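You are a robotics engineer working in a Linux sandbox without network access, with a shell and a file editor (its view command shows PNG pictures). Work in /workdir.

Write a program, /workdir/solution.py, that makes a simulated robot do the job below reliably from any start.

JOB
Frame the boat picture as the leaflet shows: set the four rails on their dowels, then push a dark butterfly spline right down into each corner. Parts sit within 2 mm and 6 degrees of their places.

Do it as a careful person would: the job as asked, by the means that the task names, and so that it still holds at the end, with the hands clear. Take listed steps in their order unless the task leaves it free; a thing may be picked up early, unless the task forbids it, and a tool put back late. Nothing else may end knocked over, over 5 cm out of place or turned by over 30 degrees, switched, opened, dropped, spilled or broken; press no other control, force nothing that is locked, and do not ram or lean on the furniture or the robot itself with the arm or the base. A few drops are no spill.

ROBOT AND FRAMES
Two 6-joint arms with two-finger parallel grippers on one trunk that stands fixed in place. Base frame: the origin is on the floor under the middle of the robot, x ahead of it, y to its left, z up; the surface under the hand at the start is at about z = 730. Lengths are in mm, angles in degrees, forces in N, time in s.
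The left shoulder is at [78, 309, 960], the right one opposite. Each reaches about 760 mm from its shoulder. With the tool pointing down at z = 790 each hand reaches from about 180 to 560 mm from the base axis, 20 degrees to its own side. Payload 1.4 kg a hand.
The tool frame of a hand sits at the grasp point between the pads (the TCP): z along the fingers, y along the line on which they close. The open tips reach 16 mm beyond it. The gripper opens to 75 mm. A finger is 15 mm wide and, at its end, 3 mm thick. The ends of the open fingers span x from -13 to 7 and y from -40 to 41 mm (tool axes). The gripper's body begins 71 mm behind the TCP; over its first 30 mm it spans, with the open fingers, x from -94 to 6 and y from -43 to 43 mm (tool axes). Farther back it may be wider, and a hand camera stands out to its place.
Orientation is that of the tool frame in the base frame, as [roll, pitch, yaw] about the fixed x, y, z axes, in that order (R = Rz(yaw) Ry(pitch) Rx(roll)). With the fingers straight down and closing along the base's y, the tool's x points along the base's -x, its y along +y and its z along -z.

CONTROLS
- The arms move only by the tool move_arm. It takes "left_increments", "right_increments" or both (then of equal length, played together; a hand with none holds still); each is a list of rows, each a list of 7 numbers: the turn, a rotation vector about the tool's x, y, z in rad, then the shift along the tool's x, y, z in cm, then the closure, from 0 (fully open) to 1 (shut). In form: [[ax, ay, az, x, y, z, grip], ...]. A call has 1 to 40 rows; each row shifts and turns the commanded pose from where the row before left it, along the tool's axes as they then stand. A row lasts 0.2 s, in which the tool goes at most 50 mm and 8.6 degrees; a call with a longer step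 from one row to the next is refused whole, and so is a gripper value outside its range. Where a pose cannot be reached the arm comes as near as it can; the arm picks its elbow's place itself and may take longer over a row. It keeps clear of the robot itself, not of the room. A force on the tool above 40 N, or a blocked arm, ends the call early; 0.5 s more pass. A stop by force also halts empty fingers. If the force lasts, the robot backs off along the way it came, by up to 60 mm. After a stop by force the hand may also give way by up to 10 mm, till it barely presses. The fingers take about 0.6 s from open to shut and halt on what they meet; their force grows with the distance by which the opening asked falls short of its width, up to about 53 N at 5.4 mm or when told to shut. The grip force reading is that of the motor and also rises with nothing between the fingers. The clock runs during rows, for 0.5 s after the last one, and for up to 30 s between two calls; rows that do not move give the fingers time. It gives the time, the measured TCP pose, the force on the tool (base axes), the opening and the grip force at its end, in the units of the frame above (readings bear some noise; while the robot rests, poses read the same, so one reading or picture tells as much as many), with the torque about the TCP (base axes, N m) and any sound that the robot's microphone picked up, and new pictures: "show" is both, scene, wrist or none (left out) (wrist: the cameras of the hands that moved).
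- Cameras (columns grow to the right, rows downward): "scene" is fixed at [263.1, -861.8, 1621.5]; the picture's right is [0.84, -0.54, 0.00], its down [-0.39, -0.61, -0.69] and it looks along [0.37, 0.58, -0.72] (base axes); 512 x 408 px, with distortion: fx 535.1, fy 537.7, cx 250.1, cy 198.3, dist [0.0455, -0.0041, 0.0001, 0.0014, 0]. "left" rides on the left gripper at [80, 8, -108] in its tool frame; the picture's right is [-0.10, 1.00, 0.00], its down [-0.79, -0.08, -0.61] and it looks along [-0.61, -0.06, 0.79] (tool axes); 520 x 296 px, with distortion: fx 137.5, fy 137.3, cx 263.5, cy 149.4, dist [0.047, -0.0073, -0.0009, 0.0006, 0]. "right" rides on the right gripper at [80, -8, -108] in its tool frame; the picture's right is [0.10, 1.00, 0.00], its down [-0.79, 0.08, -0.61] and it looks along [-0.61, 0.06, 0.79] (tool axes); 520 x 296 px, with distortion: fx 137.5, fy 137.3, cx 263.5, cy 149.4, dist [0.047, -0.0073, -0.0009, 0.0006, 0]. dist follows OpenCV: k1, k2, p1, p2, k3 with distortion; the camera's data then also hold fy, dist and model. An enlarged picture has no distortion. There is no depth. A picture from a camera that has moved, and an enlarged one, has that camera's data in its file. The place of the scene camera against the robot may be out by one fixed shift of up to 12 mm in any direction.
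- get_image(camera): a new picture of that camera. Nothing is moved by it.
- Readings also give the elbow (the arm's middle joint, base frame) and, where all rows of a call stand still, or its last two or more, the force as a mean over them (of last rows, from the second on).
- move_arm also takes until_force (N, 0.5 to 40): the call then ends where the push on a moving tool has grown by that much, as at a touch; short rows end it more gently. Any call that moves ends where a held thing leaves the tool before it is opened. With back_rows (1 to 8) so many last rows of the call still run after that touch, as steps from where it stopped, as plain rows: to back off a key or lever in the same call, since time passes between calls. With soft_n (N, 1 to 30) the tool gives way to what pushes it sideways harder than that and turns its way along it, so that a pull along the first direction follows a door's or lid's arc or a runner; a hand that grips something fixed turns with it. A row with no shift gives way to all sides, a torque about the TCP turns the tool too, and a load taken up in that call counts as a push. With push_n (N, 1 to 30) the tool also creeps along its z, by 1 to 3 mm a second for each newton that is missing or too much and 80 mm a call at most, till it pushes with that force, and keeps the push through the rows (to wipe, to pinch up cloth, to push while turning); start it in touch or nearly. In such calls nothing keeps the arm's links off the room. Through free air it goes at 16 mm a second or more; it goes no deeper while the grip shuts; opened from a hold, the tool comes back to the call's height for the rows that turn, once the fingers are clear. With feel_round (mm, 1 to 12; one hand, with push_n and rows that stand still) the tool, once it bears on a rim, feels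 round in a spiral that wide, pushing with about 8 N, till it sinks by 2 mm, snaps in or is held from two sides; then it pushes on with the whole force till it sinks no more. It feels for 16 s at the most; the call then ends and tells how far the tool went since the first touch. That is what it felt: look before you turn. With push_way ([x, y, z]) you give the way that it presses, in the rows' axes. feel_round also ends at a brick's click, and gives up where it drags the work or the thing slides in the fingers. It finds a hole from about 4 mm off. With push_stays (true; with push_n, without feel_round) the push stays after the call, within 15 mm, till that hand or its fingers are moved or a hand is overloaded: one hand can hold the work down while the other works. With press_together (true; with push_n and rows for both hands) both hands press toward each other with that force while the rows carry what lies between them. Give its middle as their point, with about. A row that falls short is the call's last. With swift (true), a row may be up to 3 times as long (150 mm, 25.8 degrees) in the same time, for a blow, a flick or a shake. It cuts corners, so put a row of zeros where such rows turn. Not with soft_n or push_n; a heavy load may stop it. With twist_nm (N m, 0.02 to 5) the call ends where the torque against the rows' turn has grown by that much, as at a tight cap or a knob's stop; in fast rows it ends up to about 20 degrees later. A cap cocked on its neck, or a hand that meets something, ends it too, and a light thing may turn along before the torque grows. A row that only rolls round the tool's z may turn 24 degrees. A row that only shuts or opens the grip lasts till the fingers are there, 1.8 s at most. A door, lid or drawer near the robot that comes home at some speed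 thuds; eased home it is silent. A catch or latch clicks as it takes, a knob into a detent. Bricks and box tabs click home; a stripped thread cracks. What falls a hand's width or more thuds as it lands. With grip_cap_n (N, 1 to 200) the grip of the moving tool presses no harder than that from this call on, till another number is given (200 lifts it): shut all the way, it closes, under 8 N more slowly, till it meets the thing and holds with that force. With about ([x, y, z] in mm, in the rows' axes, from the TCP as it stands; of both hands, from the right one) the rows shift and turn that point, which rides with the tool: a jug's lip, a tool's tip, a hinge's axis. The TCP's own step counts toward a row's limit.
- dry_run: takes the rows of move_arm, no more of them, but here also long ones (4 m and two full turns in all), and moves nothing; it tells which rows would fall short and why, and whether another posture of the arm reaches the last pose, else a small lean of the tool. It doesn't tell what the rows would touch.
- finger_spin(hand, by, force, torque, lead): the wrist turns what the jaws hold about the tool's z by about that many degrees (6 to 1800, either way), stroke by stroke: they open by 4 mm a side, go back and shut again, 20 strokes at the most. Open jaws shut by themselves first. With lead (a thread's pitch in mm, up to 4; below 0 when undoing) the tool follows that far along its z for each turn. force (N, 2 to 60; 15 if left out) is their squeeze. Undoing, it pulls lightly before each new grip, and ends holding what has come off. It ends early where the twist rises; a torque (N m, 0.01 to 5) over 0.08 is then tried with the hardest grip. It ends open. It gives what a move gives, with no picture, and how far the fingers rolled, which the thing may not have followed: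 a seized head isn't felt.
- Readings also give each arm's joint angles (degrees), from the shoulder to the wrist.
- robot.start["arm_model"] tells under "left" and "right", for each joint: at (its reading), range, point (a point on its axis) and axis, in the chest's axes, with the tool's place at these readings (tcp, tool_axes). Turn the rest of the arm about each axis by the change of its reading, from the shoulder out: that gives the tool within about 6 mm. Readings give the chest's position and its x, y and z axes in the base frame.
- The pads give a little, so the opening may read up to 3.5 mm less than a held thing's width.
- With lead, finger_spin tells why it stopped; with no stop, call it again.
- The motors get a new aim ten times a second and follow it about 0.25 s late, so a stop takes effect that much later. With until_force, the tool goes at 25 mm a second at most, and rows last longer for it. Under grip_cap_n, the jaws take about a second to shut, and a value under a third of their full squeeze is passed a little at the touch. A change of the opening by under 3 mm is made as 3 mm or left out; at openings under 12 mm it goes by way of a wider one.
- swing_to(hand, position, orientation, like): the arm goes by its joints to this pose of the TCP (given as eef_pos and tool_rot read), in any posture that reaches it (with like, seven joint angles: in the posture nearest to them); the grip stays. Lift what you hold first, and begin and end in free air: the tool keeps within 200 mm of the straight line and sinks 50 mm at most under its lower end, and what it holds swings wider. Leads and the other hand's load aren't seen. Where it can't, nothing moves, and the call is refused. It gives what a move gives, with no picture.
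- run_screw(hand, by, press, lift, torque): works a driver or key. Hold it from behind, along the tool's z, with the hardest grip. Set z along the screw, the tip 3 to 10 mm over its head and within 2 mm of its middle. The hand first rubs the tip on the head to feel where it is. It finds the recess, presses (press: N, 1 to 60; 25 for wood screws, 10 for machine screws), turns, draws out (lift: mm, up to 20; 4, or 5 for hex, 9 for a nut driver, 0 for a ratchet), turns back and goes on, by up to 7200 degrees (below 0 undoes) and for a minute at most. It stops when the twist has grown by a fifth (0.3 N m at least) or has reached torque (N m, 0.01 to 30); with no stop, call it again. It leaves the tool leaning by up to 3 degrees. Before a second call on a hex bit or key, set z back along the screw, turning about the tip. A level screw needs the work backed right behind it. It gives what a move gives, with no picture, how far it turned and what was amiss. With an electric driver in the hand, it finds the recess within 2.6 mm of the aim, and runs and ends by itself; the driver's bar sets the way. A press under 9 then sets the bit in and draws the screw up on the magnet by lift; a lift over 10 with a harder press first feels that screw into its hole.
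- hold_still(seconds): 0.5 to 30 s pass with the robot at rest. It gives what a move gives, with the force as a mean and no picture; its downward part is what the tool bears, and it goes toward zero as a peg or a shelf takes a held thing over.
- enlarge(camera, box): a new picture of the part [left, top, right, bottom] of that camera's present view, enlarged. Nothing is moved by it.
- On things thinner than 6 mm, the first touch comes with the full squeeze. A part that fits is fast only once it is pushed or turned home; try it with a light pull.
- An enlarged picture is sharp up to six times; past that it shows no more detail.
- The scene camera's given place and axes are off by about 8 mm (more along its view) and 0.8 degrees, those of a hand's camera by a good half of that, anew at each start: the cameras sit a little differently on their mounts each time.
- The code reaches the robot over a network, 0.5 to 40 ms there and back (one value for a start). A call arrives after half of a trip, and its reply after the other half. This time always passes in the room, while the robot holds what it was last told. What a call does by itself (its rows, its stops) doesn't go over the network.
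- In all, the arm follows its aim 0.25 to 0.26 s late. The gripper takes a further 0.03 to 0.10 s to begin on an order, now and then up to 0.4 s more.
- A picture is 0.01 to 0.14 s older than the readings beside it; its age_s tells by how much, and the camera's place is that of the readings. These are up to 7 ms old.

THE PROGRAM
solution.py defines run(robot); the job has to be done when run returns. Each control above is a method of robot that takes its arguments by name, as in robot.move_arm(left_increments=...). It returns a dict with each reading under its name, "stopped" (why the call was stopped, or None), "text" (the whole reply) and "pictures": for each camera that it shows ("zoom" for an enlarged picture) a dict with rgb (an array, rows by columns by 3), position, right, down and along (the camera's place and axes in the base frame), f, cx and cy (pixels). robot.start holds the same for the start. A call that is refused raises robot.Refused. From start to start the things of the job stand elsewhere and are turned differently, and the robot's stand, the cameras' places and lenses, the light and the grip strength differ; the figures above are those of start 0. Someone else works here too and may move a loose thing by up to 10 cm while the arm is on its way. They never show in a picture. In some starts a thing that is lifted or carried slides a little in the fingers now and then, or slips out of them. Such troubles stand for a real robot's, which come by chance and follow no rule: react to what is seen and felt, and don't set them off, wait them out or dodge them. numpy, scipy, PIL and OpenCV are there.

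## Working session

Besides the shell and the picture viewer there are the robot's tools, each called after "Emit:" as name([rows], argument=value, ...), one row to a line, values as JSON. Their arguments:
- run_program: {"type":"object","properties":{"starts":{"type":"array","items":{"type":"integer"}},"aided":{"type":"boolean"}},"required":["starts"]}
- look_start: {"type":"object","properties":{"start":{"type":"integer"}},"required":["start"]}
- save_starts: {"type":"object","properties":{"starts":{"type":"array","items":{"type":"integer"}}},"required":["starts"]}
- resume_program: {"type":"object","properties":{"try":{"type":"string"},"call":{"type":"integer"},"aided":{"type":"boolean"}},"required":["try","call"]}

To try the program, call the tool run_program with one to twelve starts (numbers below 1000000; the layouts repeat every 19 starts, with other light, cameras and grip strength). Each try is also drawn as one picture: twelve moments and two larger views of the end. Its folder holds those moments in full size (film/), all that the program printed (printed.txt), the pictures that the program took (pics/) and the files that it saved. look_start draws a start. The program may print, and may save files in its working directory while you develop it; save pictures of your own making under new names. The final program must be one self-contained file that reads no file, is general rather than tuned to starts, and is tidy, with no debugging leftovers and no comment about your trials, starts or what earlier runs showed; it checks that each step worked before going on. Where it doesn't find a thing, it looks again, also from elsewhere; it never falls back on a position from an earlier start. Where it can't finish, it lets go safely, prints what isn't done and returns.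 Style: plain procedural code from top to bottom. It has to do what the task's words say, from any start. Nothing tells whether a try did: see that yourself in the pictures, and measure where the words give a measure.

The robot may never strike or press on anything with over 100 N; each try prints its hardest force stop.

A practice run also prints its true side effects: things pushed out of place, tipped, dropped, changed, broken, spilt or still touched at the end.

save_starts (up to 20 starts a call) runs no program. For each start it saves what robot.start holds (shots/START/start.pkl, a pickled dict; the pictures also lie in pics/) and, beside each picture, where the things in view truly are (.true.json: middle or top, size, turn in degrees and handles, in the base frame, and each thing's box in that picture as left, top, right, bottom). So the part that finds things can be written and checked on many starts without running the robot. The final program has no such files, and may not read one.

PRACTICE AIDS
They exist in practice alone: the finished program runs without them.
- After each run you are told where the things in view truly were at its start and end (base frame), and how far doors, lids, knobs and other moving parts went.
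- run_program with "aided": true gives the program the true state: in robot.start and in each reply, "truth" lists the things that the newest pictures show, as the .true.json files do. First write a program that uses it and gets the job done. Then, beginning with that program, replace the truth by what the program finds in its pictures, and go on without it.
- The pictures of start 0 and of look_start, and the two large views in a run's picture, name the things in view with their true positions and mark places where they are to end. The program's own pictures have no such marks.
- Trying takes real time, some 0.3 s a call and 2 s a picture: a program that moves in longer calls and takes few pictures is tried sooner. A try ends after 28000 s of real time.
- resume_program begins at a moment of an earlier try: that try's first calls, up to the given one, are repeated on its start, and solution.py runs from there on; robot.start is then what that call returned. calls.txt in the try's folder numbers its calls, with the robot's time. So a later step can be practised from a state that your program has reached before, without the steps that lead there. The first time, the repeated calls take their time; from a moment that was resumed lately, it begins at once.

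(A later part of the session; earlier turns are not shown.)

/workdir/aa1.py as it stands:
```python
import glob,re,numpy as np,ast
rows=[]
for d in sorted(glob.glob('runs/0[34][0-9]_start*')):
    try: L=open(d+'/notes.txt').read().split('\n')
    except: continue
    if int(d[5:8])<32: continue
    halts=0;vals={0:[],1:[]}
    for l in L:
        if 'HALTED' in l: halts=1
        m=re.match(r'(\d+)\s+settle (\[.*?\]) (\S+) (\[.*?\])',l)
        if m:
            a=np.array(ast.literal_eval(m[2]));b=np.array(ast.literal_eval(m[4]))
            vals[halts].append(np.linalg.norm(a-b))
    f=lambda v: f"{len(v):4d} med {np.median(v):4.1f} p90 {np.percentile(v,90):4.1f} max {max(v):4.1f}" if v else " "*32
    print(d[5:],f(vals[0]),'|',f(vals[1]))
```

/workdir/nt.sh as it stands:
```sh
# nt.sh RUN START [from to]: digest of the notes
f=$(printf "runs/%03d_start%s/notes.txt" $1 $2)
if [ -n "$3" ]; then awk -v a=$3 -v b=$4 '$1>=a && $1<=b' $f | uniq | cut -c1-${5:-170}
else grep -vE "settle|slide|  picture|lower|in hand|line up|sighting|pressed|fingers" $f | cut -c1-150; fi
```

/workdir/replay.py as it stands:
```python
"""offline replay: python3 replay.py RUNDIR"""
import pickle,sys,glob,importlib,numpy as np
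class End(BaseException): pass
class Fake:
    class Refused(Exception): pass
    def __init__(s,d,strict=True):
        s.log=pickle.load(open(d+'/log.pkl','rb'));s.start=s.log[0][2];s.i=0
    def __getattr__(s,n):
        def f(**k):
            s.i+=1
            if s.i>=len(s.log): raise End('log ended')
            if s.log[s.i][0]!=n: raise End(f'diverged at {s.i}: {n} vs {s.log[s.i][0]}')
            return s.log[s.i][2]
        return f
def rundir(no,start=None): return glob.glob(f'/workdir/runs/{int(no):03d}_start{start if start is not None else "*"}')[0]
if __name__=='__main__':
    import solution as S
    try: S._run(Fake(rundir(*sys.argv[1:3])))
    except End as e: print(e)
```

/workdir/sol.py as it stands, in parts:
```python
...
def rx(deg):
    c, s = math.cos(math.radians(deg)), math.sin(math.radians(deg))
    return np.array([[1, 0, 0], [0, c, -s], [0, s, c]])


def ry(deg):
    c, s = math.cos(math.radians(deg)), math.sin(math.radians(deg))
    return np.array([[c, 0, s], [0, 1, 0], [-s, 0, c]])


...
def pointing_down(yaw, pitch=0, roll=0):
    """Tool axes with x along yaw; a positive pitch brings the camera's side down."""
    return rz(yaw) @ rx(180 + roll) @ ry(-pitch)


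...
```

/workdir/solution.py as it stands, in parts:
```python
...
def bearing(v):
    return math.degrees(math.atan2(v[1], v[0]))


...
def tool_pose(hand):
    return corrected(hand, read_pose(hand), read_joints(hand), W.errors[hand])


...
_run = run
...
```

Emit:
run_program(starts=[377,365,361,345,476,325,300,318])

```text
start 377: the program ran to its end; ended at 1256 s after 1223 calls; force stops 0; side effects: none; picture: runs/048_start377/film.png
truly, at the start (base frame, mm): boat picture middle [625.0, 35.0, 744.0], turned -16.0 degrees; long rail middle [648.0, 341.0, 746.0], turned 76.0 degrees; short rail middle [587.0, 305.0, 746.0], turned -96.0 degrees; butterfly spline middle [451.0, 399.0, 741.0], turned -88.0 degrees; butterfly spline middle [483.0, 241.0, 751.0], turned 77.0 degrees; long rail middle [678.0, -290.0, 746.0], turned 90.0 degrees; short rail middle [554.0, -227.0, 746.0], turned -19.0 degrees; butterfly spline middle [372.0, -156.0, 742.0], turned 86.0 degrees; butterfly spline middle [528.0, -310.0, 751.0], turned -5.0 degrees; left rail board middle [583.0, 315.0, 734.0], turned -99.0 degrees; right rail board middle [598.0, -290.0, 734.0], turned -90.0 degrees
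truly, at the end (base frame, mm): boat picture middle [379.0, 8.0, 744.0], turned 13.0 degrees; long rail middle [362.0, 83.0, 751.0], turned -168.0 degrees; short rail middle [472.0, 29.0, 751.0], turned 103.0 degrees; butterfly spline middle [453.0, 100.0, 756.0], turned -32.0 degrees; butterfly spline middle [272.0, 60.0, 756.0], turned 58.0 degrees; long rail middle [396.0, -68.0, 751.0], turned 13.0 degrees; short rail middle [285.0, -13.0, 751.0], turned -78.0 degrees; butterfly spline middle [304.0, -85.0, 756.0], turned 148.0 degrees; butterfly spline middle [486.0, -44.0, 756.0], turned -122.0 degrees; left rail board middle [583.0, 315.0, 734.0], turned -99.0 degrees; right rail board middle [598.0, -290.0, 734.0], turned -90.0 degrees
A short rail slipped out of the left hand.
The picture is framed.
calls 1224 cpu 70 t 1255.8

start 365: the program ran to its end; ended at 974 s after 900 calls; force stops 0; side effects: none; picture: runs/048_start365/film.png
truly, at the start (base frame, mm): boat picture middle [611.0, 88.0, 744.0], turned 10.0 degrees; long rail middle [628.0, 380.0, 746.0], turned -90.0 degrees; short rail middle [519.0, 384.0, 746.0], turned -93.0 degrees; butterfly spline middle [478.0, 400.0, 751.0], turned -80.0 degrees; butterfly spline middle [382.0, 316.0, 742.0], turned -53.0 degrees; long rail middle [625.0, -233.0, 746.0], turned 95.0 degrees; short rail middle [550.0, -230.0, 746.0], turned 98.0 degrees; butterfly spline middle [355.0, -117.0, 742.0], turned -74.0 degrees; butterfly spline middle [477.0, -265.0, 751.0], turned 0.0 degrees; left rail board middle [548.0, 380.0, 734.0], turned -90.0 degrees; right rail board middle [546.0, -240.0, 734.0], turned -85.0 degrees
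truly, at the end (base frame, mm): boat picture middle [376.0, 28.0, 744.0], turned 97.0 degrees; long rail middle [452.0, 37.0, 751.0], turned 97.0 degrees; short rail middle [364.0, 123.0, 751.0], turned -173.0 degrees; butterfly spline middle [438.0, 129.0, 756.0], turned -38.0 degrees; butterfly spline middle [291.0, 111.0, 756.0], turned -128.0 degrees; long rail middle [299.0, 18.0, 751.0], turned -83.0 degrees; short rail middle [387.0, -68.0, 751.0], turned 7.0 degrees; butterfly spline middle [461.0, -55.0, 756.0], turned -128.0 degrees; butterfly spline middle [313.0, -74.0, 756.0], turned 142.0 degrees; left rail board middle [548.0, 380.0, 734.0], turned -90.0 degrees; right rail board middle [546.0, -240.0, 734.0], turned -85.0 degrees
The picture is framed.
calls 901 cpu 55 t 973.9

start 361: the program ran to its end; ended at 1166 s after 976 calls; force stops 0; side effects: none; picture: runs/048_start361/film.png
truly, at the start (base frame, mm): boat picture middle [614.0, -62.0, 744.0], turned -165.0 degrees; long rail middle [628.0, 230.0, 746.0], turned -90.0 degrees; short rail middle [553.0, 220.0, 746.0], turned -87.0 degrees; butterfly spline middle [478.0, 250.0, 751.0], turned -80.0 degrees; butterfly spline middle [366.0, 134.0, 742.0], turned 4.0 degrees; long rail middle [614.0, -413.0, 746.0], turned 98.0 degrees; short rail middle [541.0, -347.0, 746.0], turned 82.0 degrees; butterfly spline middle [455.0, -240.0, 751.0], turned 49.0 degrees; butterfly spline middle [458.0, -346.0, 751.0], turned -131.0 degrees; right rail board middle [534.0, -356.0, 734.0], turned -101.0 degrees; left rail board middle [548.0, 230.0, 734.0], turned -90.0 degrees
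truly, at the end (base frame, mm): boat picture middle [364.0, -18.0, 744.0], turned 174.0 degrees; long rail middle [372.0, 58.0, 751.0], turned 174.0 degrees; short rail middle [269.0, -9.0, 751.0], turned -96.0 degrees; butterfly spline middle [280.0, 65.0, 756.0], turned -140.0 degrees; butterfly spline middle [465.0, 45.0, 756.0], turned 129.0 degrees; long rail middle [356.0, -95.0, 751.0], turned 174.0 degrees; short rail middle [460.0, -28.0, 751.0], turned 84.0 degrees; butterfly spline middle [263.0, -83.0, 756.0], turned 129.0 degrees; butterfly spline middle [449.0, -101.0, 756.0], turned -142.0 degrees; right rail board middle [534.0, -356.0, 734.0], turned -101.0 degrees; left rail board middle [548.0, 230.0, 734.0], turned -90.0 degrees
A long rail slipped out of the left hand.
A long rail slipped out of the right hand.
A long rail slipped out of the right hand.
A short rail slipped out of the right hand.
The picture is framed.
calls 977 cpu 98 t 1166.2

start 345: the program ran to its end; ended at 1273 s after 1106 calls; force stops 0; side effects: none; picture: runs/048_start345/film.png
truly, at the start (base frame, mm): boat picture middle [535.0, 149.0, 744.0], turned -101.0 degrees; long rail middle [659.0, 471.0, 744.0], turned -131.0 degrees; short rail middle [512.0, 447.0, 746.0], turned 77.0 degrees; butterfly spline middle [454.0, 484.0, 751.0], turned -85.0 degrees; butterfly spline middle [414.0, 396.0, 751.0], turned -91.0 degrees; long rail middle [618.0, -203.0, 746.0], turned 75.0 degrees; short rail middle [548.0, -174.0, 746.0], turned 78.0 degrees; butterfly spline middle [409.0, -4.0, 742.0], turned -44.0 degrees; butterfly spline middle [468.0, -183.0, 751.0], turned -20.0 degrees; right rail board middle [541.0, -182.0, 734.0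], turned -105.0 degrees; left rail board middle [522.0, 457.0, 734.0], turned -95.0 degrees
truly, at the end (base frame, mm): boat picture middle [393.0, 63.0, 744.0], turned -129.0 degrees; long rail middle [333.0, 111.0, 751.0], turned -129.0 degrees; short rail middle [453.0, 138.0, 751.0], turned 142.0 degrees; butterfly spline middle [393.0, 182.0, 756.0], turned -174.0 degrees; butterfly spline middle [509.0, 89.0, 756.0], turned -84.0 degrees; long rail middle [453.0, 15.0, 751.0], turned -129.0 degrees; short rail middle [333.0, -12.0, 751.0], turned -39.0 degrees; butterfly spline middle [392.0, -57.0, 756.0], turned 6.0 degrees; butterfly spline middle [277.0, 37.0, 756.0], turned -84.0 degrees; left rail board middle [522.0, 457.0, 734.0], turned -95.0 degrees; right rail board middle [541.0, -182.0, 734.0], turned -105.0 degrees
A long rail slipped out of the right hand.
A long rail slipped out of the right hand.
A long rail slipped out of the right hand.
A short rail slipped out of the right hand.
The picture is framed.
calls 1107 cpu 71 t 1272.7

start 476: the program ran to its end; ended at 996 s after 858 calls; force stops 0; side effects: none; picture: runs/048_start476/film.png
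truly, at the start (base frame, mm): boat picture middle [552.0, 42.0, 744.0], turned 86.0 degrees; long rail middle [665.0, 442.0, 744.0], turned -59.0 degrees; short rail middle [538.0, 368.0, 746.0], turned -86.0 degrees; butterfly spline middle [463.0, 397.0, 751.0], turned -79.0 degrees; butterfly spline middle [415.0, 333.0, 751.0], turned 113.0 degrees; long rail middle [661.0, -296.0, 744.0], turned 103.0 degrees; short rail middle [518.0, -257.0, 746.0], turned -92.0 degrees; butterfly spline middle [440.0, -154.0, 751.0], turned 65.0 degrees; butterfly spline middle [447.0, -318.0, 751.0], turned -171.0 degrees; right rail board middle [530.0, -264.0, 734.0], turned -89.0 degrees; left rail board middle [533.0, 378.0, 734.0], turned -89.0 degrees
truly, at the end (base frame, mm): boat picture middle [396.0, 35.0, 744.0], turned 93.0 degrees; long rail middle [473.0, 40.0, 751.0], turned 93.0 degrees; short rail middle [391.0, 131.0, 751.0], turned -177.0 degrees; butterfly spline middle [465.0, 132.0, 756.0], turned -42.0 degrees; butterfly spline middle [317.0, 125.0, 756.0], turned 49.0 degrees; long rail middle [319.0, 31.0, 751.0], turned -87.0 degrees; short rail middle [401.0, -60.0, 751.0], turned 4.0 degrees; butterfly spline middle [475.0, -53.0, 756.0], turned 48.0 degrees; butterfly spline middle [327.0, -62.0, 756.0], turned -42.0 degrees; left rail board middle [533.0, 378.0, 734.0], turned -89.0 degrees; right rail board middle [529.0, -264.0, 734.0], turned -89.0 degrees
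A long rail slipped out of the left hand.
The picture is framed.
calls 859 cpu 46 t 996.2

start 325: the program ran to its end; ended at 910 s after 725 calls; force stops 0; side effects: none; picture: runs/048_start325/film.png
truly, at the start (base frame, mm): boat picture middle [714.0, 91.0, 744.0], turned -84.0 degrees; long rail middle [694.0, 408.0, 745.0], turned 75.0 degrees; short rail middle [569.0, 379.0, 746.0], turned -95.0 degrees; butterfly spline middle [499.0, 419.0, 751.0], turned -88.0 degrees; butterfly spline middle [481.0, 302.0, 751.0], turned -62.0 degrees; long rail middle [647.0, -263.0, 746.0], turned -64.0 degrees; short rail middle [548.0, -194.0, 746.0], turned -88.0 degrees; butterfly spline middle [463.0, -168.0, 751.0], turned -51.0 degrees; butterfly spline middle [465.0, -217.0, 751.0], turned -75.0 degrees; right rail board middle [560.0, -216.0, 734.0], turned -93.0 degrees
truly, at the end (base frame, mm): boat picture middle [368.0, 48.0, 744.0], turned -82.0 degrees; long rail middle [444.0, 60.0, 751.0], turned 98.0 degrees; short rail middle [354.0, 143.0, 751.0], turned -172.0 degrees; butterfly spline middle [428.0, 151.0, 756.0], turned -37.0 degrees; butterfly spline middle [281.0, 129.0, 756.0], turned -126.0 degrees; long rail middle [292.0, 37.0, 751.0], turned -82.0 degrees; short rail middle [382.0, -47.0, 751.0], turned 8.0 degrees; butterfly spline middle [308.0, -55.0, 756.0], turned -37.0 degrees; butterfly spline middle [455.0, -32.0, 756.0], turned -126.0 degrees; left rail board middle [565.0, 389.0, 734.0], turned -98.0 degrees; right rail board middle [560.0, -216.0, 734.0], turned -93.0 degrees
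The picture is framed.
calls 726 cpu 39 t 910.5

start 300: the program ran to its end; ended at 966 s after 800 calls; force stops 0; side effects: none; picture: runs/048_start300/film.png
truly, at the start (base frame, mm): boat picture middle [634.0, -48.0, 744.0], turned 35.0 degrees; long rail middle [641.0, 323.0, 746.0], turned -69.0 degrees; short rail middle [575.0, 287.0, 746.0], turned -66.0 degrees; butterfly spline middle [467.0, 367.0, 751.0], turned -121.0 degrees; butterfly spline middle [477.0, 227.0, 751.0], turned 51.0 degrees; long rail middle [642.0, -378.0, 746.0], turned 81.0 degrees; short rail middle [570.0, -356.0, 746.0], turned 84.0 degrees; butterfly spline middle [417.0, -200.0, 742.0], turned 175.0 degrees; butterfly spline middle [345.0, -322.0, 742.0], turned -104.0 degrees; left rail board middle [566.0, 294.0, 734.0], turned -69.0 degrees; right rail board middle [563.0, -365.0, 734.0], turned -99.0 degrees
truly, at the end (base frame, mm): boat picture middle [386.0, -44.0, 744.0], turned 84.0 degrees; long rail middle [310.0, -37.0, 751.0], turned -95.0 degrees; short rail middle [395.0, 52.0, 751.0], turned 174.0 degrees; butterfly spline middle [321.0, 56.0, 756.0], turned -140.0 degrees; butterfly spline middle [468.0, 41.0, 756.0], turned 129.0 degrees; long rail middle [463.0, -51.0, 751.0], turned 85.0 degrees; short rail middle [377.0, -139.0, 751.0], turned -5.0 degrees; butterfly spline middle [451.0, -143.0, 756.0], turned 39.0 degrees; butterfly spline middle [304.0, -130.0, 756.0], turned -50.0 degrees; right rail board middle [563.0, -365.0, 734.0], turned -99.0 degrees; left rail board middle [566.0, 294.0, 734.0], turned -69.0 degrees
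The picture is framed.
calls 801 cpu 46 t 965.7

start 318: the program ran to its end; ended at 904 s after 793 calls; force stops 0; side effects: none; picture: runs/048_start318/film.png
truly, at the start (base frame, mm): boat picture middle [623.0, 67.0, 744.0], turned -163.0 degrees; long rail middle [659.0, 377.0, 746.0], turned -82.0 degrees; short rail middle [548.0, 348.0, 746.0], turned -93.0 degrees; butterfly spline middle [477.0, 337.0, 751.0], turned 140.0 degrees; butterfly spline middle [446.0, 251.0, 751.0], turned -98.0 degrees; long rail middle [625.0, -296.0, 746.0], turned 119.0 degrees; short rail middle [525.0, -248.0, 746.0], turned 93.0 degrees; butterfly spline middle [427.0, -180.0, 751.0], turned 97.0 degrees; butterfly spline middle [450.0, -278.0, 751.0], turned -5.0 degrees; right rail board middle [520.0, -258.0, 734.0], turned -90.0 degrees; left rail board middle [544.0, 358.0, 734.0], turned -96.0 degrees
truly, at the end (base frame, mm): boat picture middle [391.0, 5.0, 744.0], turned -114.0 degrees; long rail middle [321.0, 37.0, 751.0], turned -114.0 degrees; short rail middle [431.0, 93.0, 751.0], turned 156.0 degrees; butterfly spline middle [362.0, 120.0, 756.0], turned 21.0 degrees; butterfly spline middle [497.0, 59.0, 756.0], turned -69.0 degrees; long rail middle [462.0, -27.0, 751.0], turned 66.0 degrees; short rail middle [352.0, -83.0, 751.0], turned -25.0 degrees; butterfly spline middle [286.0, -49.0, 756.0], turned 111.0 degrees; butterfly spline middle [421.0, -111.0, 756.0], turned 20.0 degrees; left rail board middle [544.0, 358.0, 734.0], turned -96.0 degrees; right rail board middle [520.0, -258.0, 734.0], turned -90.0 degrees
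The picture is framed.
calls 794 cpu 44 t 904.2
```

```bash
cd /workdir && python aa1.py | tail -8; for s in 361 345; do echo == $s; sh nt.sh 48 $s | grep -vE "refit spline|inspect|tow |shut|survey" | awk '/LOST/{p=1} p' | head -75; done
```

```text
048_start300  167 med  2.6 p90  4.2 max  8.2 |                                 
048_start318  144 med  2.8 p90  4.2 max  6.6 |                                 
048_start325  165 med  3.6 p90  5.4 max  7.4 |                                 
048_start345   65 med  2.6 p90  3.4 max  3.9 |  133 med  2.3 p90  3.3 max  4.1
048_start361   33 med  2.9 p90  3.8 max  4.4 |  165 med  2.5 p90  3.5 max  8.3
048_start365  148 med  2.8 p90  3.9 max  7.2 |                                 
048_start377  124 med  3.1 p90  4.3 max  5.8 |  100 med  3.6 p90  5.3 max  8.3
048_start476   79 med  3.0 p90  4.9 max  7.8 |  114 med  2.3 p90  3.7 max  5.8
== 361
219 LOST [553.4, 266.2, 807.7]
221     rail? long 0.94 293 [582.8, 250.8, 755.4] 14.27
224   refit long [0.98, 272, [582.1, 252.6, 755.8], [1.4, 1.3, 0.2, 0.4, 0.4, 0.0]]
224 pick left long [582.1, 252.6, 755.8] 23.0 44.0 [-7.8, -2.5, -12.1, 56.9, 15.1, 167.7]
228   refit long [0.96, 359, [582.1, 254.9, 757.9], [2.0, 1.3, 2.0, 0.1, 0.1, -0.0]]
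246 set down [360.0, 400.0, 738.9] 7.72
257   refit long [1.0, 432, [359.0, 399.4, 737.0], [-0.7, -0.3, -1.5, 1.5, 0.6, -0.1]]
257 pick left long [359.0, 399.4, 737.0] 0.0 44.0 [-2.6, -0.0, -12.7, 0.0, -0.0, -0.0]
261   refit long [1.0, 272, [360.1, 398.5, 736.5], [1.3, 0.8, -0.4, -0.3, 0.0, -0.0]]
269 put in long 0
302   refit long [0.97, 338, [616.3, -418.8, 745.2], [1.7, 1.2, 0.2, -0.2, 0.3, -0.1]]
302 pick right long [616.3, -418.8, 745.2] 15.0 44.0 [2.5, 2.1, -14.7, 10.0, -0.1, 0.0]
306   refit long [0.98, 343, [615.8, -418.5, 745.1], [-0.3, -0.4, -0.1, -0.0, 0.1, 0.0]]
323 set down [340.0, -400.0, 739.9] 12.55
333   refit long [0.99, 320, [339.3, -398.8, 737.0], [-0.1, 1.7, -2.2, 13.3, 0.2, 0.2]]
333 pick right long [339.3, -398.8, 737.0] 0.0 44.0 [2.4, -0.0, -12.7, -0.0, 0.3, 0.0]
337   refit long [0.99, 270, [338.3, -400.4, 736.5], [-1.8, 0.4, -0.6, 0.8, 0.2, -0.6]]
346 put in long 1
347 STOPPED stopped in row 15 (right hand): the held thing left the tool; the commanded pose is now the measured one
347 HALTED []
350 LOST [359.8, -130.6, 810.8]
352     rail? long 0.93 287 [374.4, 55.6, 748.9] 1.6
354     rail? short 0.93 278 [541.6, -349.9, 747.4] 0.88
354     rail? long 0.78 239 [540.0, -327.6, 752.0] 1.73
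354     rail? long 0.95 387 [379.1, 56.1, 748.3] 1.1
356     rail? long 0.97 370 [349.7, -190.2, 749.0] 89.19
359   refit long [0.83, 299, [347.0, -192.7, 744.7], [1.1, 4.2, 3.6, 1.7, -0.1, -0.5]]
359 pick right long [347.0, -192.7, 744.7] 10.0 30.0 [1.8, 18.2, -0.1, 90.0, 1.8, 1.8]
363   refit long [0.85, 310, [348.6, -191.9, 747.3], [-1.1, -2.6, -1.5, -2.3, 0.2, 0.8]]
380 set down [320.0, -375.0, 745.3] 49.18
393     rail? long 0.98 294 [324.2, -378.7, 736.9] 1.8
396   refit long [1.0, 319, [324.2, -378.3, 737.1], [0.4, 0.1, 0.2, -1.1, 0.1, 0.0]]
396 pick right long [324.2, -378.3, 737.1] 0.0 44.0 [2.4, -0.0, -12.7, -0.0, 0.4, 0.0]
400   refit long [0.97, 265, [323.7, -377.8, 736.2], [0.3, 0.6, -0.9, 0.7, 0.1, -0.0]]
406 STOPPED stopped in row 5 (right hand): the held thing left the tool; the commanded pose is now the measured one
406 HALTED []
409 LOST [324.4, -375.8, 782.4]
411     rail? long 0.98 294 [328.1, -378.4, 736.3] 1.44
414   refit long [1.0, 319, [328.0, -378.1, 737.2], [0.3, 0.2, 0.9, -0.5, 0.3, -0.1]]
414 pick right long [328.0, -378.1, 737.2] 0.0 44.0 [2.4, -0.0, -12.7, -0.0, 0.3, 0.0]
418   refit long [0.96, 262, [327.6, -380.2, 736.5], [-2.2, -0.2, -0.7, 0.8, 0.1, -0.5]]
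427 put in long 1
452   refit short [0.97, 304, [560.7, 217.9, 745.0], [0.2, -2.0, -0.7, 0.9, 0.0, 0.3]]
452 pick left short [560.7, 217.9, 745.0] 0.0 44.0 [2.5, -0.0, -12.7, -0.0, -0.2, -0.0]
456   refit short [0.95, 249, [560.1, 215.3, 745.3], [-2.5, 0.7, 0.3, -0.2, 0.2, -0.3]]
466 put in short 0
500   refit short [1.0, 221, [542.4, -352.0, 745.4], [2.3, -1.3, 0.4, -1.2, 0.4, -0.2]]
500 pick right short [542.4, -352.0, 745.4] 0.0 44.0 [2.6, -0.0, -12.7, -0.0, -0.4, -0.0]
504   refit short [0.98, 254, [543.9, -349.2, 745.3], [-3.0, 1.1, -0.0, 0.1, 0.4, 0.2]]
513 put in short 1
514 STOPPED stopped in row 5 (right hand): the held thing left the tool; the commanded pose is now the measured one
514 HALTED []
517 LOST [546.6, -273.0, 811.5]
521     rail? short 0.89 320 [551.6, -319.2, 745.3] 1.13
524   refit short [0.99, 204, [548.5, -319.1, 745.1], [-0.2, -3.1, -0.2, -0.5, 0.7, 0.4]]
524 pick right short [548.5, -319.1, 745.1] 0.0 44.0 [2.6, -0.0, -12.7, -0.0, -0.3, -0.0]
528   refit short [0.98, 254, [548.9, -318.8, 745.5], [-0.3, 0.4, 0.4, 0.0, 0.3, -0.1]]
538 put in short 1
573 put in short 1
639 set down [340.0, -400.0, 737.1] 0.39
649   refit short [0.99, 300, [340.6, -398.9, 737.3], [0.1, -0.6, 0.4, 0.4, 0.7, 0.4]]
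649 pick right short [340.6, -398.9, 737.3] 0.0 44.0 [2.4, -0.0, -12.7, -0.0, 0.5, 0.0]
653   refit short [0.98, 246, [340.2, -399.9, 736.5], [-1.2, 0.0, -0.8, 0.3, 0.0, -0.6]]
661 put in short 1
704 pick left spline [487.6, 310.0, 750.7] 0.0 38.0 [0.0, -2.5, -16.0, -0.0, -0.0, -90.0]
714 put in spline 2
719     still 0.98 110 0.04 [0.0, -0.0, -0.0, -0.0, 0.2, -0.1]
721     still 0.98 110 0.04 [0.0, 0.0, -0.0, 0.1, -0.1, 0.1]
723     still 1.0 112 0.06 [0.1, 0.0, 0.0, 0.0, 0.1, -0.1]
725     still 0.96 108 0.04 [0.0, 0.1, 0.1, -0.0, -0.0, 0.0]
749 pick left spline [369.9, 132.6, 742.3] 0.0 38.0 [0.0, -2.5, -16.0, -0.0, -0.0, -90.0]
759 put in spline 0
764     still 0.85 94 0.06 [-0.0, 0.0, 0.0, 0.2, 0.0, 0.1]
766     still 0.87 97 0.06 [-0.1, 0.1, -0.1, 0.1, 0.3, 0.2]
768     still 0.87 96 0.06 [-0.0, 0.1, -0.0, 0.2, 0.1, 0.1]
== 345
299 LOST [618.7, -206.1, 803.7]
301     rail? long 0.9 351 [622.4, -201.7, 747.1] 0.67
304   refit long [0.98, 328, [621.5, -201.9, 746.0], [0.4, -0.8, -1.1, -0.2, -0.2, -0.1]]
304 pick right long [621.5, -201.9, 746.0] 12.0 44.0 [1.1, -0.0, -11.7, -0.0, -0.0, 0.0]
308   refit long [1.0, 279, [620.8, -207.0, 745.6], [5.1, 0.8, -0.4, -0.7, -0.3, -0.4]]
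323 set down [280.0, -350.0, 737.4] 1.56
333   refit long [0.97, 394, [280.9, -349.8, 738.7], [-0.1, 1.2, 0.2, 1.9, -1.0, 0.3]]
333 pick right long [280.9, -349.8, 738.7] 2.0 44.0 [3.8, -0.0, -13.1, -0.0, -8.7, -0.0]
337   refit long [0.98, 267, [281.9, -347.4, 737.7], [-2.5, 0.5, -0.9, 0.3, 0.7, -0.0]]
345 put in long 1
346 STOPPED stopped in row 1 (right hand): the held thing left the tool; the commanded pose is now the measured one
346 HALTED []
349 LOST [283.1, -350.5, 801.2]
351     rail? long 0.99 301 [277.7, -351.0, 738.9] 2.7
354   refit long [0.97, 313, [278.8, -351.0, 738.6], [-0.3, 1.0, -0.2, 5.2, -0.8, 0.5]]
354 pick right long [278.8, -351.0, 738.6] 2.0 44.0 [3.8, -0.0, -13.1, -0.0, -8.8, 0.0]
358   refit long [0.99, 271, [279.8, -348.4, 738.0], [-2.8, 0.2, -0.6, 0.5, 0.7, -0.0]]
366 put in long 1
391 put in long 1
458 set down [300.0, -350.0, 737.1] 0.29
468   refit long [0.99, 316, [298.9, -349.5, 738.9], [1.1, -0.2, 0.8, 0.4, 0.3, 0.1]]
468 pick right long [298.9, -349.5, 738.9] 2.0 44.0 [3.5, -0.0, -13.2, -0.0, -7.5, 0.0]
472   refit long [0.98, 269, [298.4, -352.5, 738.1], [-3.0, -0.1, -0.8, 0.8, 0.4, -0.5]]
480 put in long 1
481 STOPPED stopped in row 5 (right hand): the held thing left the tool; the commanded pose is now the measured one
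481 HALTED []
484 LOST [322.3, -299.8, 809.9]
486     rail? short 0.96 313 [544.6, -174.9, 747.8] 1.73
486     rail? long 0.78 291 [549.8, -157.3, 745.5] 3.25
488     rail? short 0.87 227 [548.9, -174.8, 743.9] 0.59
492     rail? long 0.94 359 [370.9, -335.4, 737.9] 0.63
492     rail? short 0.93 304 [548.8, -175.6, 746.5] 0.6
492     rail? long 0.82 307 [554.3, -157.1, 745.6] 0.99
495   refit long [0.99, 388, [369.4, -336.0, 738.7], [0.6, -1.5, 0.7, 0.5, -0.8, -0.0]]
495 pick right long [369.4, -336.0, 738.7] 2.0 44.0 [3.8, -0.0, -13.1, -0.0, -8.8, 0.0]
499   refit long [0.98, 264, [369.9, -334.2, 737.6], [-1.8, 0.5, -1.1, 0.3, 0.6, -0.1]]
508 put in long 1
559   refit short [1.0, 258, [513.5, 449.6, 746.3], [0.3, -1.8, 0.1, 0.1, 1.6, 0.0]]
559 pick left short [513.5, 449.6, 746.3] 0.0 44.0 [2.4, -0.0, -12.7, -0.0, 0.4, -0.0]
563   refit short [1.0, 264, [514.4, 451.6, 746.0], [-2.1, 0.5, -0.4, -0.2, -0.1, 0.2]]
577 set down [300.0, 400.0, 737.1] 0.49
587   refit short [0.99, 302, [298.2, 401.6, 737.4], [0.2, -0.3, 0.3, 0.0, -0.1, 0.2]]
587 pick left short [298.2, 401.6, 737.4] 0.0 44.0 [-2.4, -0.0, -12.7, 0.0, 0.0, -0.0]
591   refit short [0.97, 241, [298.0, 402.9, 736.8], [1.3, -0.3, -0.7, 0.3, -0.0, -0.0]]
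600 put in short 1
634   refit short [0.99, 280, [550.7, -175.5, 745.5], [3.6, 0.6, -0.9, -1.4, 0.6, -0.2]]
634 pick right short [550.7, -175.5, 745.5] 0.0 44.0 [-2.4, 0.0, -12.7, 0.0, 0.0, -0.0]
638   refit short [0.95, 248, [549.8, -175.0, 745.7], [-0.3, -0.9, 0.2, -0.2, -0.3, -0.0]]
644 STOPPED stopped in row 8 (right hand): the held thing left the tool; the commanded pose is now the measured one
644 HALTED []
647 LOST [550.3, -174.0, 804.0]
649     rail? short 0.96 240 [568.7, -178.9, 747.6] 0.83
649     rail? long 0.77 276 [575.5, -161.5, 741.1] 9.74
652   refit short [0.94, 303, [568.2, -178.1, 745.8], [-0.6, -0.7, -1.8, 0.4, 0.6, 0.2]]
652 pick right short [568.2, -178.1, 745.8] 0.0 44.0 [-2.4, 0.0, -12.7, 0.0, 0.0, -0.0]
656   refit short [0.97, 257, [567.9, -180.8, 745.8], [2.7, 0.4, -0.0, 0.1, -0.3, -0.2]]
664 put in short 0
692 pick left spline [454.8, 485.2, 751.7] 0.0 38.0 [0.0, -2.5, -16.0, 0.0, 0.0, -90.0]
703 put in spline 0
708     still 0.86 115 0.03 [0.0, -0.0, 0.0, -0.2, -0.2, 0.2]
710     still 0.8 106 0.11 [0.1, 0.2, 0.3, 0.1, 0.0, 0.2]
712     still 0.78 102 0.41 [0.4, 0.2, 0.3, -0.1, -1.1, 1.1]
714     still 0.87 116 0.06 [-0.1, -0.2, -0.3, 0.2, -0.0, 0.2]
716     still 0.83 109 0.11 [-0.1, -0.3, -0.4, 0.3, 0.3, -0.0]
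718     still 0.82 109 0.01 [0.0, 0.0, 0.0, 0.1, -0.0, 0.2]
720     still 0.81 108 0.04 [0.0, 0.0, 0.0, -0.0, -0.2, 0.3]
722     still 0.81 108 0.02 [0.0, 0.1, 0.1, 0.1, 0.0, 0.3]
725     still 0.88 117 0.01 [0.0, -0.0, -0.0, 0.1, -0.0, 0.2]
727     still 0.83 109 0.07 [-0.1, -0.2, -0.4, 0.3, 0.3, 0.1]
729     still 0.86 112 0.06 [-0.1, -0.2, -0.3, 0.2, 0.3, -0.1]
754 pick left spline [414.7, 397.6, 751.9] 1.5 38.0 [0.0, -3.3, -16.4, -4.7, -4.7, -89.9]
766 put in spline 1
771     still 0.91 131 0.06 [0.0, -0.1, -0.0, -0.4, 0.1, -0.1]
773     still 0.9 131 0.14 [0.0, 0.1, -0.0, 0.7, 0.0, 0.0]
775     still 0.92 134 0.1 [0.0, 0.3, 0.2, 0.4, -0.1, -0.0]
```

```bash
cd /workdir && cat > aa6.py <<'E'
import sys,importlib.util,numpy as np
from replay import Fake,End,rundir
no,start,last=map(int,sys.argv[1:4])
sp=importlib.util.spec_from_file_location('old',rundir(no,start)+'/solution.py');S=importlib.util.module_from_spec(sp);sp.loader.exec_module(S)
r=Fake(rundir(no,start));r.log=r.log[:last]
W=S.W
def show(tag,T): print(r.i,tag,'at',T[:3,3].round(),'x',round(S.bearing(T[:,0])),'y',T[:3,1].round(2).tolist(),'z',T[:3,2].round(2).tolist())
h0=S.holding
def holding(hand):
    held=W.held;res=h0(hand)
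    if held and not res and held.kind!='spline': show('LOST',S.tool_pose(hand)@held.in_hand)
    return res
S.holding=holding
p0=S.pick_up
def pick_up(hand,part,grip):
    if part.kind!='spline': show('pick '+hand+' '+part.kind,part.T)
    return p0(hand,part,grip)
S.pick_up=pick_up
l0=S.let_go
def let_go(hand,w):
    if W.held and W.held.kind!='spline': show('let go',S.tool_pose(hand)@W.held.in_hand)
    return l0(hand,w)
S.let_go=let_go
try: S._run(r)
except End as e: print(e)
E
python aa6.py 48 361 450 > /tmp/a1 & python aa6.py 48 345 520 > /tmp/a2; wait; cat /tmp/a1 /tmp/a2
```

```text
204 pick left long at [609. 228. 745.] x 90 y [-1.0, 0.01, 0.0] z [-0.0, -0.0, 1.0]
A long rail slipped out of the left hand.
219 LOST at [556. 267. 793.] x 55 y [-0.82, 0.58, -0.03] z [-0.03, 0.02, 1.0]
224 pick left long at [582. 253. 756.] x 71 y [-0.91, 0.34, 0.24] z [0.25, 0.01, 0.97]
252 let go at [359. 399. 738.] x -71 y [0.94, 0.32, 0.13] z [-0.12, -0.04, 0.99]
257 pick left long at [359. 399. 737.] x -71 y [0.95, 0.32, -0.0] z [0.0, -0.01, 1.0]
293 let go at [378.  56. 749.] x -6 y [0.1, 0.99, -0.0] z [0.0, 0.0, 1.0]
302 pick right long at [ 616. -419.  745.] x -82 y [0.99, 0.14, -0.0] z [-0.0, 0.0, 1.0]
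328 let go at [ 340. -399.  740.] x 70 y [-0.92, 0.33, -0.22] z [-0.21, 0.08, 0.97]
333 pick right long at [ 339. -399.  737.] x 70 y [-0.94, 0.34, 0.0] z [0.0, 0.0, 1.0]
A long rail slipped out of the right hand.
350 LOST at [ 362. -131.  798.] x 161 y [-0.32, -0.95, -0.0] z [-0.01, 0.0, 1.0]
359 pick right long at [ 347. -193.  745.] x 148 y [0.03, -0.03, -1.0] z [-0.54, -0.84, 0.02]
389 let go at [ 319. -375.  748.] x -106 y [-0.63, 0.18, -0.75] z [0.73, -0.2, -0.66]
396 pick right long at [ 324. -378.  737.] x 75 y [-0.96, 0.26, 0.0] z [0.0, 0.01, 1.0]
A long rail slipped out of the right hand.
409 LOST at [ 324. -378.  769.] x 74 y [-0.96, 0.27, -0.0] z [0.0, 0.01, 1.0]
414 pick right long at [ 328. -378.  737.] x 76 y [-0.97, 0.25, 0.0] z [0.0, 0.0, 1.0]
443 let go at [358. -98. 750.] x 174 y [-0.1, -0.99, -0.0] z [-0.0, -0.0, 1.0]
log ended
198 pick left long at [662. 474. 745.] x 49 y [-0.76, 0.65, 0.0] z [0.04, 0.04, 1.0]
222 let go at [319. 427. 739.] x 90 y [-1.0, -0.01, -0.04] z [-0.04, -0.01, 1.0]
246 pick left long at [319. 426. 737.] x 90 y [-1.0, -0.01, 0.0] z [0.0, -0.01, 1.0]
277 let go at [334. 114. 751.] x 52 y [-0.79, 0.62, 0.01] z [0.01, -0.0, 1.0]
286 pick right long at [ 621. -204.  746.] x -105 y [0.96, -0.26, 0.0] z [0.0, 0.0, 1.0]
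A long rail slipped out of the right hand.
299 LOST at [ 619. -206.  791.] x -105 y [0.96, -0.27, -0.01] z [0.01, 0.01, 1.0]
304 pick right long at [ 621. -202.  746.] x -107 y [0.96, -0.29, 0.0] z [0.0, 0.0, 1.0]
328 let go at [ 280. -350.  739.] x -103 y [0.98, -0.22, 0.02] z [-0.02, -0.0, 1.0]
333 pick right long at [ 281. -350.  739.] x -102 y [0.98, -0.21, 0.0] z [0.0, 0.01, 1.0]
A long rail slipped out of the right hand.
349 LOST at [ 284. -348.  788.] x -102 y [0.98, -0.21, 0.0] z [-0.0, 0.0, 1.0]
354 pick right long at [ 279. -351.  739.] x -106 y [0.96, -0.28, 0.0] z [0.0, 0.01, 1.0]
463 let go at [ 298. -351.  738.] x 78 y [-0.98, 0.2, 0.01] z [0.02, 0.0, 1.0]
468 pick right long at [ 299. -350.  739.] x 78 y [-0.98, 0.2, 0.0] z [0.0, 0.01, 1.0]
A long rail slipped out of the right hand.
484 LOST at [ 323. -301.  796.] x 98 y [-0.99, -0.14, -0.01] z [-0.01, 0.02, 1.0]
495 pick right long at [ 369. -336.  739.] x -90 y [1.0, -0.01, 0.0] z [0.0, 0.01, 1.0]
log ended
```

```bash
cd /workdir && python - <<'E'
import sol as S, numpy as np, math
for a in (6,-20,90,-90):
  for b in (0,16):
    in_hand=S.ry(b)@S.rx(180+a); up=in_hand[:,2]
    pitch=-math.degrees(math.atan(in_hand[2,0]/in_hand[0,0])); roll=math.degrees(math.atan2(up[1],math.hypot(up[0],up[2])))
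    print(a,b,[ (S.pointing_down(0,pitch,np.clip(s*roll,-40,40))@up).round(2).tolist() for s in (1,-1)])
E
sh nt.sh 48 345 366 460 150 | grep -vE "picture|settle" | head -70; sh nt.sh 48 361 538 640 150 | grep -vE "picture|settle" | head -60
```

```text
6 0 [[0.0, -0.21, 0.98], [0.0, 0.0, 1.0]]
6 16 [[-0.0, -0.21, 0.98], [-0.0, 0.0, 1.0]]
-20 0 [[0.0, 0.64, 0.77], [0.0, 0.0, 1.0]]
-20 16 [[0.0, 0.64, 0.77], [0.0, 0.0, 1.0]]
90 0 [[0.0, -0.77, -0.64], [0.0, -0.77, 0.64]]
90 16 [[-0.0, -0.77, -0.64], [-0.0, -0.77, 0.64]]
-90 0 [[0.0, 0.77, -0.64], [0.0, 0.77, 0.64]]
-90 16 [[-0.0, 0.77, -0.64], [-0.0, 0.77, 0.64]]
366     in hand 0.98 197 [0.3, 0.0, 0.9, 0.2, -0.3, -0.4]
366 put in long 1
370     in hand 0.99 199 [-0.1, -0.0, -0.3, -0.1, 0.2, -0.0]
373     in hand 0.97 194 [0.0, 0.0, 0.0, 0.1, -0.0, 0.0]
373    line up 5.09 27.48 [3.8, -2.8, 28.1, -0.3, -0.7, 0.5]
376     in hand 0.97 193 [-0.0, -0.0, -0.0, 0.1, 0.0, -0.0]
376    line up 2.33 22.96 [2.0, -1.1, 23.0, -0.1, -0.1, 0.1]
379     in hand 0.97 194 [-0.0, -0.0, -0.0, -0.0, 0.0, 0.0]
379    line up 1.6 23.67 [-1.3, 0.5, 24.1, 0.3, 0.5, -0.3]
382     in hand 0.97 194 [-0.0, 0.0, -0.0, 0.0, 0.0, 0.0]
382    line up 2.69 22.04 [-2.4, 0.9, 22.5, 0.3, 0.5, -0.4]
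385     in hand 0.97 194 [0.0, -0.0, 0.0, 0.0, -0.0, 0.0]
385    line up 1.15 19.61 [-0.7, 0.6, 19.8, 0.1, -0.2, -0.4]
388     in hand 0.97 193 [-0.0, -0.0, -0.0, -0.0, 0.0, 0.0]
388    line up 0.79 18.45 [0.3, 0.3, 18.8, 0.0, -0.4, -0.4]
389    lower [3.4, 0.3, 13.2, -0.0, -1.0, -0.5] [0.9, 0.3, -6.2] [-8.2, -6.6, 7.4]
390    lower [3.3, 0.2, 12.5, -0.1, -1.0, -0.4] [0.9, 0.2, -10.6] [2.5, 3.6, 14.4]
391 put in long 1
395     in hand 0.97 193 [-0.1, -0.0, -0.1, -0.1, 1.0, 0.1]
398     in hand 0.99 198 [0.1, 0.0, 0.1, 0.2, -0.0, 0.0]
398    line up 0.91 32.68 [0.1, 0.7, 33.1, 0.0, 0.5, -0.2]
401     in hand 0.99 198 [0.0, 0.0, 0.0, 0.1, 0.0, -0.0]
401    line up 1.16 25.95 [-0.4, 0.8, 26.2, 0.1, 0.3, -0.3]
404     in hand 0.99 198 [0.0, -0.0, 0.0, -0.0, -0.0, 0.0]
404    line up 1.04 24.65 [0.2, 0.8, 24.7, 0.1, 0.1, -0.3]
407     in hand 1.0 200 [0.0, 0.0, 0.0, -0.0, -0.0, 0.0]
407    line up 1.95 20.84 [-1.2, 1.4, 21.0, 0.1, 0.2, 0.1]
410     in hand 0.99 199 [-0.0, -0.0, -0.1, -0.0, 0.0, -0.0]
410    line up 1.39 20.06 [0.1, 1.3, 20.2, 0.0, -0.1, 0.1]
413     in hand 0.99 190 [-0.0, -0.0, -0.0, -0.1, 0.7, 0.0]
413    line up 3.46 14.13 [3.5, 0.0, 14.2, -0.2, 0.1, 0.1]
417     in hand 0.99 187 [-0.0, 0.0, -0.0, 0.1, 0.0, -0.0]
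417    line up 1.16 24.97 [-0.1, 1.0, 25.5, -0.0, 0.6, 0.2]
420     in hand 0.98 186 [-0.0, -0.0, 0.0, -0.1, -0.0, 0.0]
420    line up 1.7 26.52 [-1.6, -0.1, 27.0, 0.0, 0.5, 0.3]
423     in hand 0.98 186 [0.0, 0.0, -0.0, 0.1, -0.0, -0.0]
423    line up 1.54 23.18 [-1.5, -0.1, 23.3, -0.0, -0.1, 0.3]
426     in hand 0.96 181 [0.0, -0.0, 0.0, -0.1, 0.0, 0.0]
426    line up 6.03 15.59 [5.7, -1.2, 16.8, -0.3, -1.3, 0.2]
430     in hand 0.99 188 [-0.1, -0.0, -0.1, -0.0, 0.0, -0.0]
430    line up 2.43 26.59 [1.8, -1.2, 26.9, -0.1, -0.4, 0.4]
433     in hand 0.99 187 [0.0, 0.0, 0.1, 0.1, -0.0, -0.0]
433    line up 1.52 22.96 [0.5, -1.1, 23.1, 0.0, -0.2, 0.3]
436     in hand 0.98 186 [0.0, 0.0, 0.1, -0.0, -0.0, 0.0]
436    line up 2.05 18.66 [1.6, -1.1, 18.8, -0.0, -0.1, -0.1]
439     in hand 0.99 188 [-0.0, -0.0, -0.0, -0.0, 0.0, -0.0]
439    line up 4.18 21.43 [-4.1, -0.1, 22.2, 0.1, 0.8, -0.1]
442     in hand 0.98 186 [-0.0, 0.0, 0.0, -0.0, -0.0, 0.0]
442    line up 2.38 16.94 [2.0, -1.1, 17.2, -0.0, -0.3, -0.2]
445     in hand 0.99 188 [-0.0, -0.0, -0.0, 0.0, 0.0, -0.0]
445    line up 2.15 18.91 [-2.0, -0.5, 19.3, 0.1, 0.4, -0.1]
448     in hand 0.98 186 [0.0, 0.0, 0.0, -0.0, -0.0, 0.0]
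448    line up 1.5 15.8 [1.0, -1.1, 16.0, -0.1, -0.2, -0.1]
452     in hand 0.98 186 [-0.0, -0.0, -0.0, -0.1, -0.0, 0.0]
452    line up 3.34 23.03 [3.1, -0.9, 23.5, -0.2, -0.5, -0.2]
456     in hand 1.0 198 [-0.1, 0.1, -1.5, -0.1, 0.3, 0.1]
458 set down [300.0, -350.0, 737.1] 0.29
538     in hand 0.99 181 [0.1, -0.0, -0.5, -0.2, -0.2, -0.2]
538 put in short 1
542     in hand 0.97 178 [-0.0, 0.0, -0.0, 0.0, 0.1, 0.0]
545     in hand 0.91 167 [0.0, 0.0, 0.1, -0.0, -0.1, 0.0]
545    line up 2.76 31.04 [1.8, -2.0, 31.2, -0.6, -0.3, 0.0]
548     in hand 0.95 175 [-0.0, -0.0, -0.1, -0.0, 0.0, -0.0]
548    line up 2.35 22.74 [1.5, -1.7, 22.8, -0.5, -0.1, 0.0]
551     in hand 0.95 174 [-0.0, -0.0, -0.1, -0.1, 0.0, -0.0]
551    line up 0.88 20.83 [0.9, 0.2, 20.9, 0.1, 0.2, -0.1]
554     in hand 0.97 179 [0.0, 0.0, 0.0, 0.2, -0.0, -0.0]
554    line up 0.87 20.91 [0.8, 0.2, 20.9, 0.3, 0.0, -0.2]
557     in hand 0.97 178 [-0.0, -0.0, -0.0, -0.2, 0.0, 0.0]
557    line up 0.9 19.68 [0.2, 0.7, 19.8, 0.1, 0.2, -0.2]
560     in hand 0.95 176 [0.0, 0.0, 0.0, 0.0, -0.0, -0.0]
560    line up 1.02 19.37 [0.1, 0.9, 19.5, 0.2, 0.2, -0.2]
563     in hand 0.97 180 [0.0, 0.0, 0.0, 0.2, -0.0, 0.0]
563    line up 3.18 18.0 [-2.2, 2.2, 18.1, 0.6, 0.1, -0.1]
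566     in hand 0.96 177 [-0.0, -0.0, -0.0, -0.2, 0.0, 0.0]
566    line up 1.54 16.55 [-1.0, 1.1, 16.6, -0.0, -0.1, -0.2]
569     in hand 0.96 177 [-0.0, 0.0, -0.0, 0.0, 0.3, 0.0]
569    line up 0.56 14.52 [0.3, -0.4, 14.6, -0.1, 0.2, -0.1]
570    lower [0.6, -0.4, 11.8, -0.1, 0.2, -0.1] [-1.3, -0.9, -3.6] [-7.4, -5.1, 3.8]
571    lower [0.6, -0.6, 10.3, -0.1, 0.2, -0.1] [-1.1, -1.0, -5.9] [-2.5, -1.2, 6.7]
572    lower [1.4, -0.9, 6.2, -0.2, -0.0, -0.1] [-0.8, -0.3, -11.8] [-4.8, -4.2, 14.6]
573 put in short 1
577     in hand 0.98 172 [-0.4, 0.0, -0.1, 0.1, 5.2, 0.1]
580     in hand 0.99 177 [0.0, 0.0, -0.0, 0.1, 0.0, 0.0]
580    line up 2.6 31.78 [1.3, -1.9, 33.0, 0.2, 2.2, 0.9]
583     in hand 0.94 169 [0.0, 0.0, 0.0, 0.0, -0.0, 0.0]
583    line up 6.4 25.74 [4.5, -4.6, 26.2, -0.0, 0.8, -0.0]
586     in hand 0.96 171 [0.0, 0.0, -0.0, 0.2, -0.0, -0.0]
586    line up 9.0 21.96 [6.0, -6.7, 22.0, 0.2, -0.0, -0.1]
589     in hand 0.96 172 [-0.0, -0.0, -0.0, -0.1, 0.0, -0.0]
589    line up 7.08 20.71 [4.7, -5.2, 20.7, 0.1, -0.0, -0.1]
592     in hand 0.96 171 [0.0, 0.0, 0.0, 0.1, -0.0, -0.0]
592    line up 7.59 19.76 [5.1, -5.6, 19.8, 0.2, -0.0, -0.1]
595     in hand 0.98 175 [-0.0, -0.0, -0.0, 0.0, 0.0, -0.0]
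595    line up 11.7 16.16 [8.0, -8.4, 16.5, -0.3, -0.5, -0.1]
598     in hand 0.97 174 [0.0, 0.0, 0.0, 0.0, -0.0, 0.0]
598    line up 8.94 16.69 [6.1, -6.5, 16.8, 0.1, -0.1, -0.1]
601     in hand 0.98 176 [0.0, 0.0, 0.0, 0.1, 0.0, -0.0]
601    line up 8.92 15.68 [6.1, -6.5, 15.8, 0.0, -0.2, -0.1]
605     in hand 0.96 172 [-0.0, -0.0, -0.0, -0.2, 0.0, 0.0]
605    line up 9.78 20.79 [6.7, -7.0, 20.9, -0.1, -0.1, -0.1]
608     in hand 0.97 174 [0.0, 0.0, -0.0, 0.1, 0.0, -0.0]
608    line up 9.7 20.93 [6.7, -7.0, 21.0, 0.1, -0.1, -0.1]
611     in hand 0.97 173 [-0.0, -0.0, 0.0, -0.1, -0.0, 0.0]
611    line up 11.47 19.6 [8.2, -7.9, 19.7, -0.2, -0.2, -0.1]
614     in hand 0.96 171 [0.0, -0.0, -0.0, -0.0, 0.0, 0.0]
614    line up 8.61 21.45 [6.2, -5.9, 21.5, 0.1, 0.1, -0.1]
617     in hand 0.96 172 [0.0, 0.0, 0.0, 0.0, 0.0, 0.0]
617    line up 8.6 21.4 [6.2, -5.9, 21.4, 0.1, 0.1, -0.1]
620     in hand 0.99 177 [-0.0, -0.0, -0.0, -0.1, 0.0, -0.0]
620    line up 10.2 17.33 [7.3, -7.0, 17.3, -0.1, -0.0, -0.1]
623     in hand 0.97 174 [0.0, 0.0, 0.0, 0.1, -0.0, 0.0]
623    line up 8.86 17.72 [6.4, -6.1, 17.8, 0.1, 0.1, -0.1]
626     in hand 0.98 176 [-0.0, -0.0, -0.0, -0.0, -0.0, -0.0]
626    line up 8.53 17.4 [6.1, -5.9, 17.4, 0.2, 0.1, -0.1]
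629     in hand 0.97 175 [-0.0, 0.0, -0.0, 0.1, 0.0, -0.0]
629    line up 9.39 14.95 [6.6, -6.7, 15.0, 0.1, 0.1, -0.1]
```

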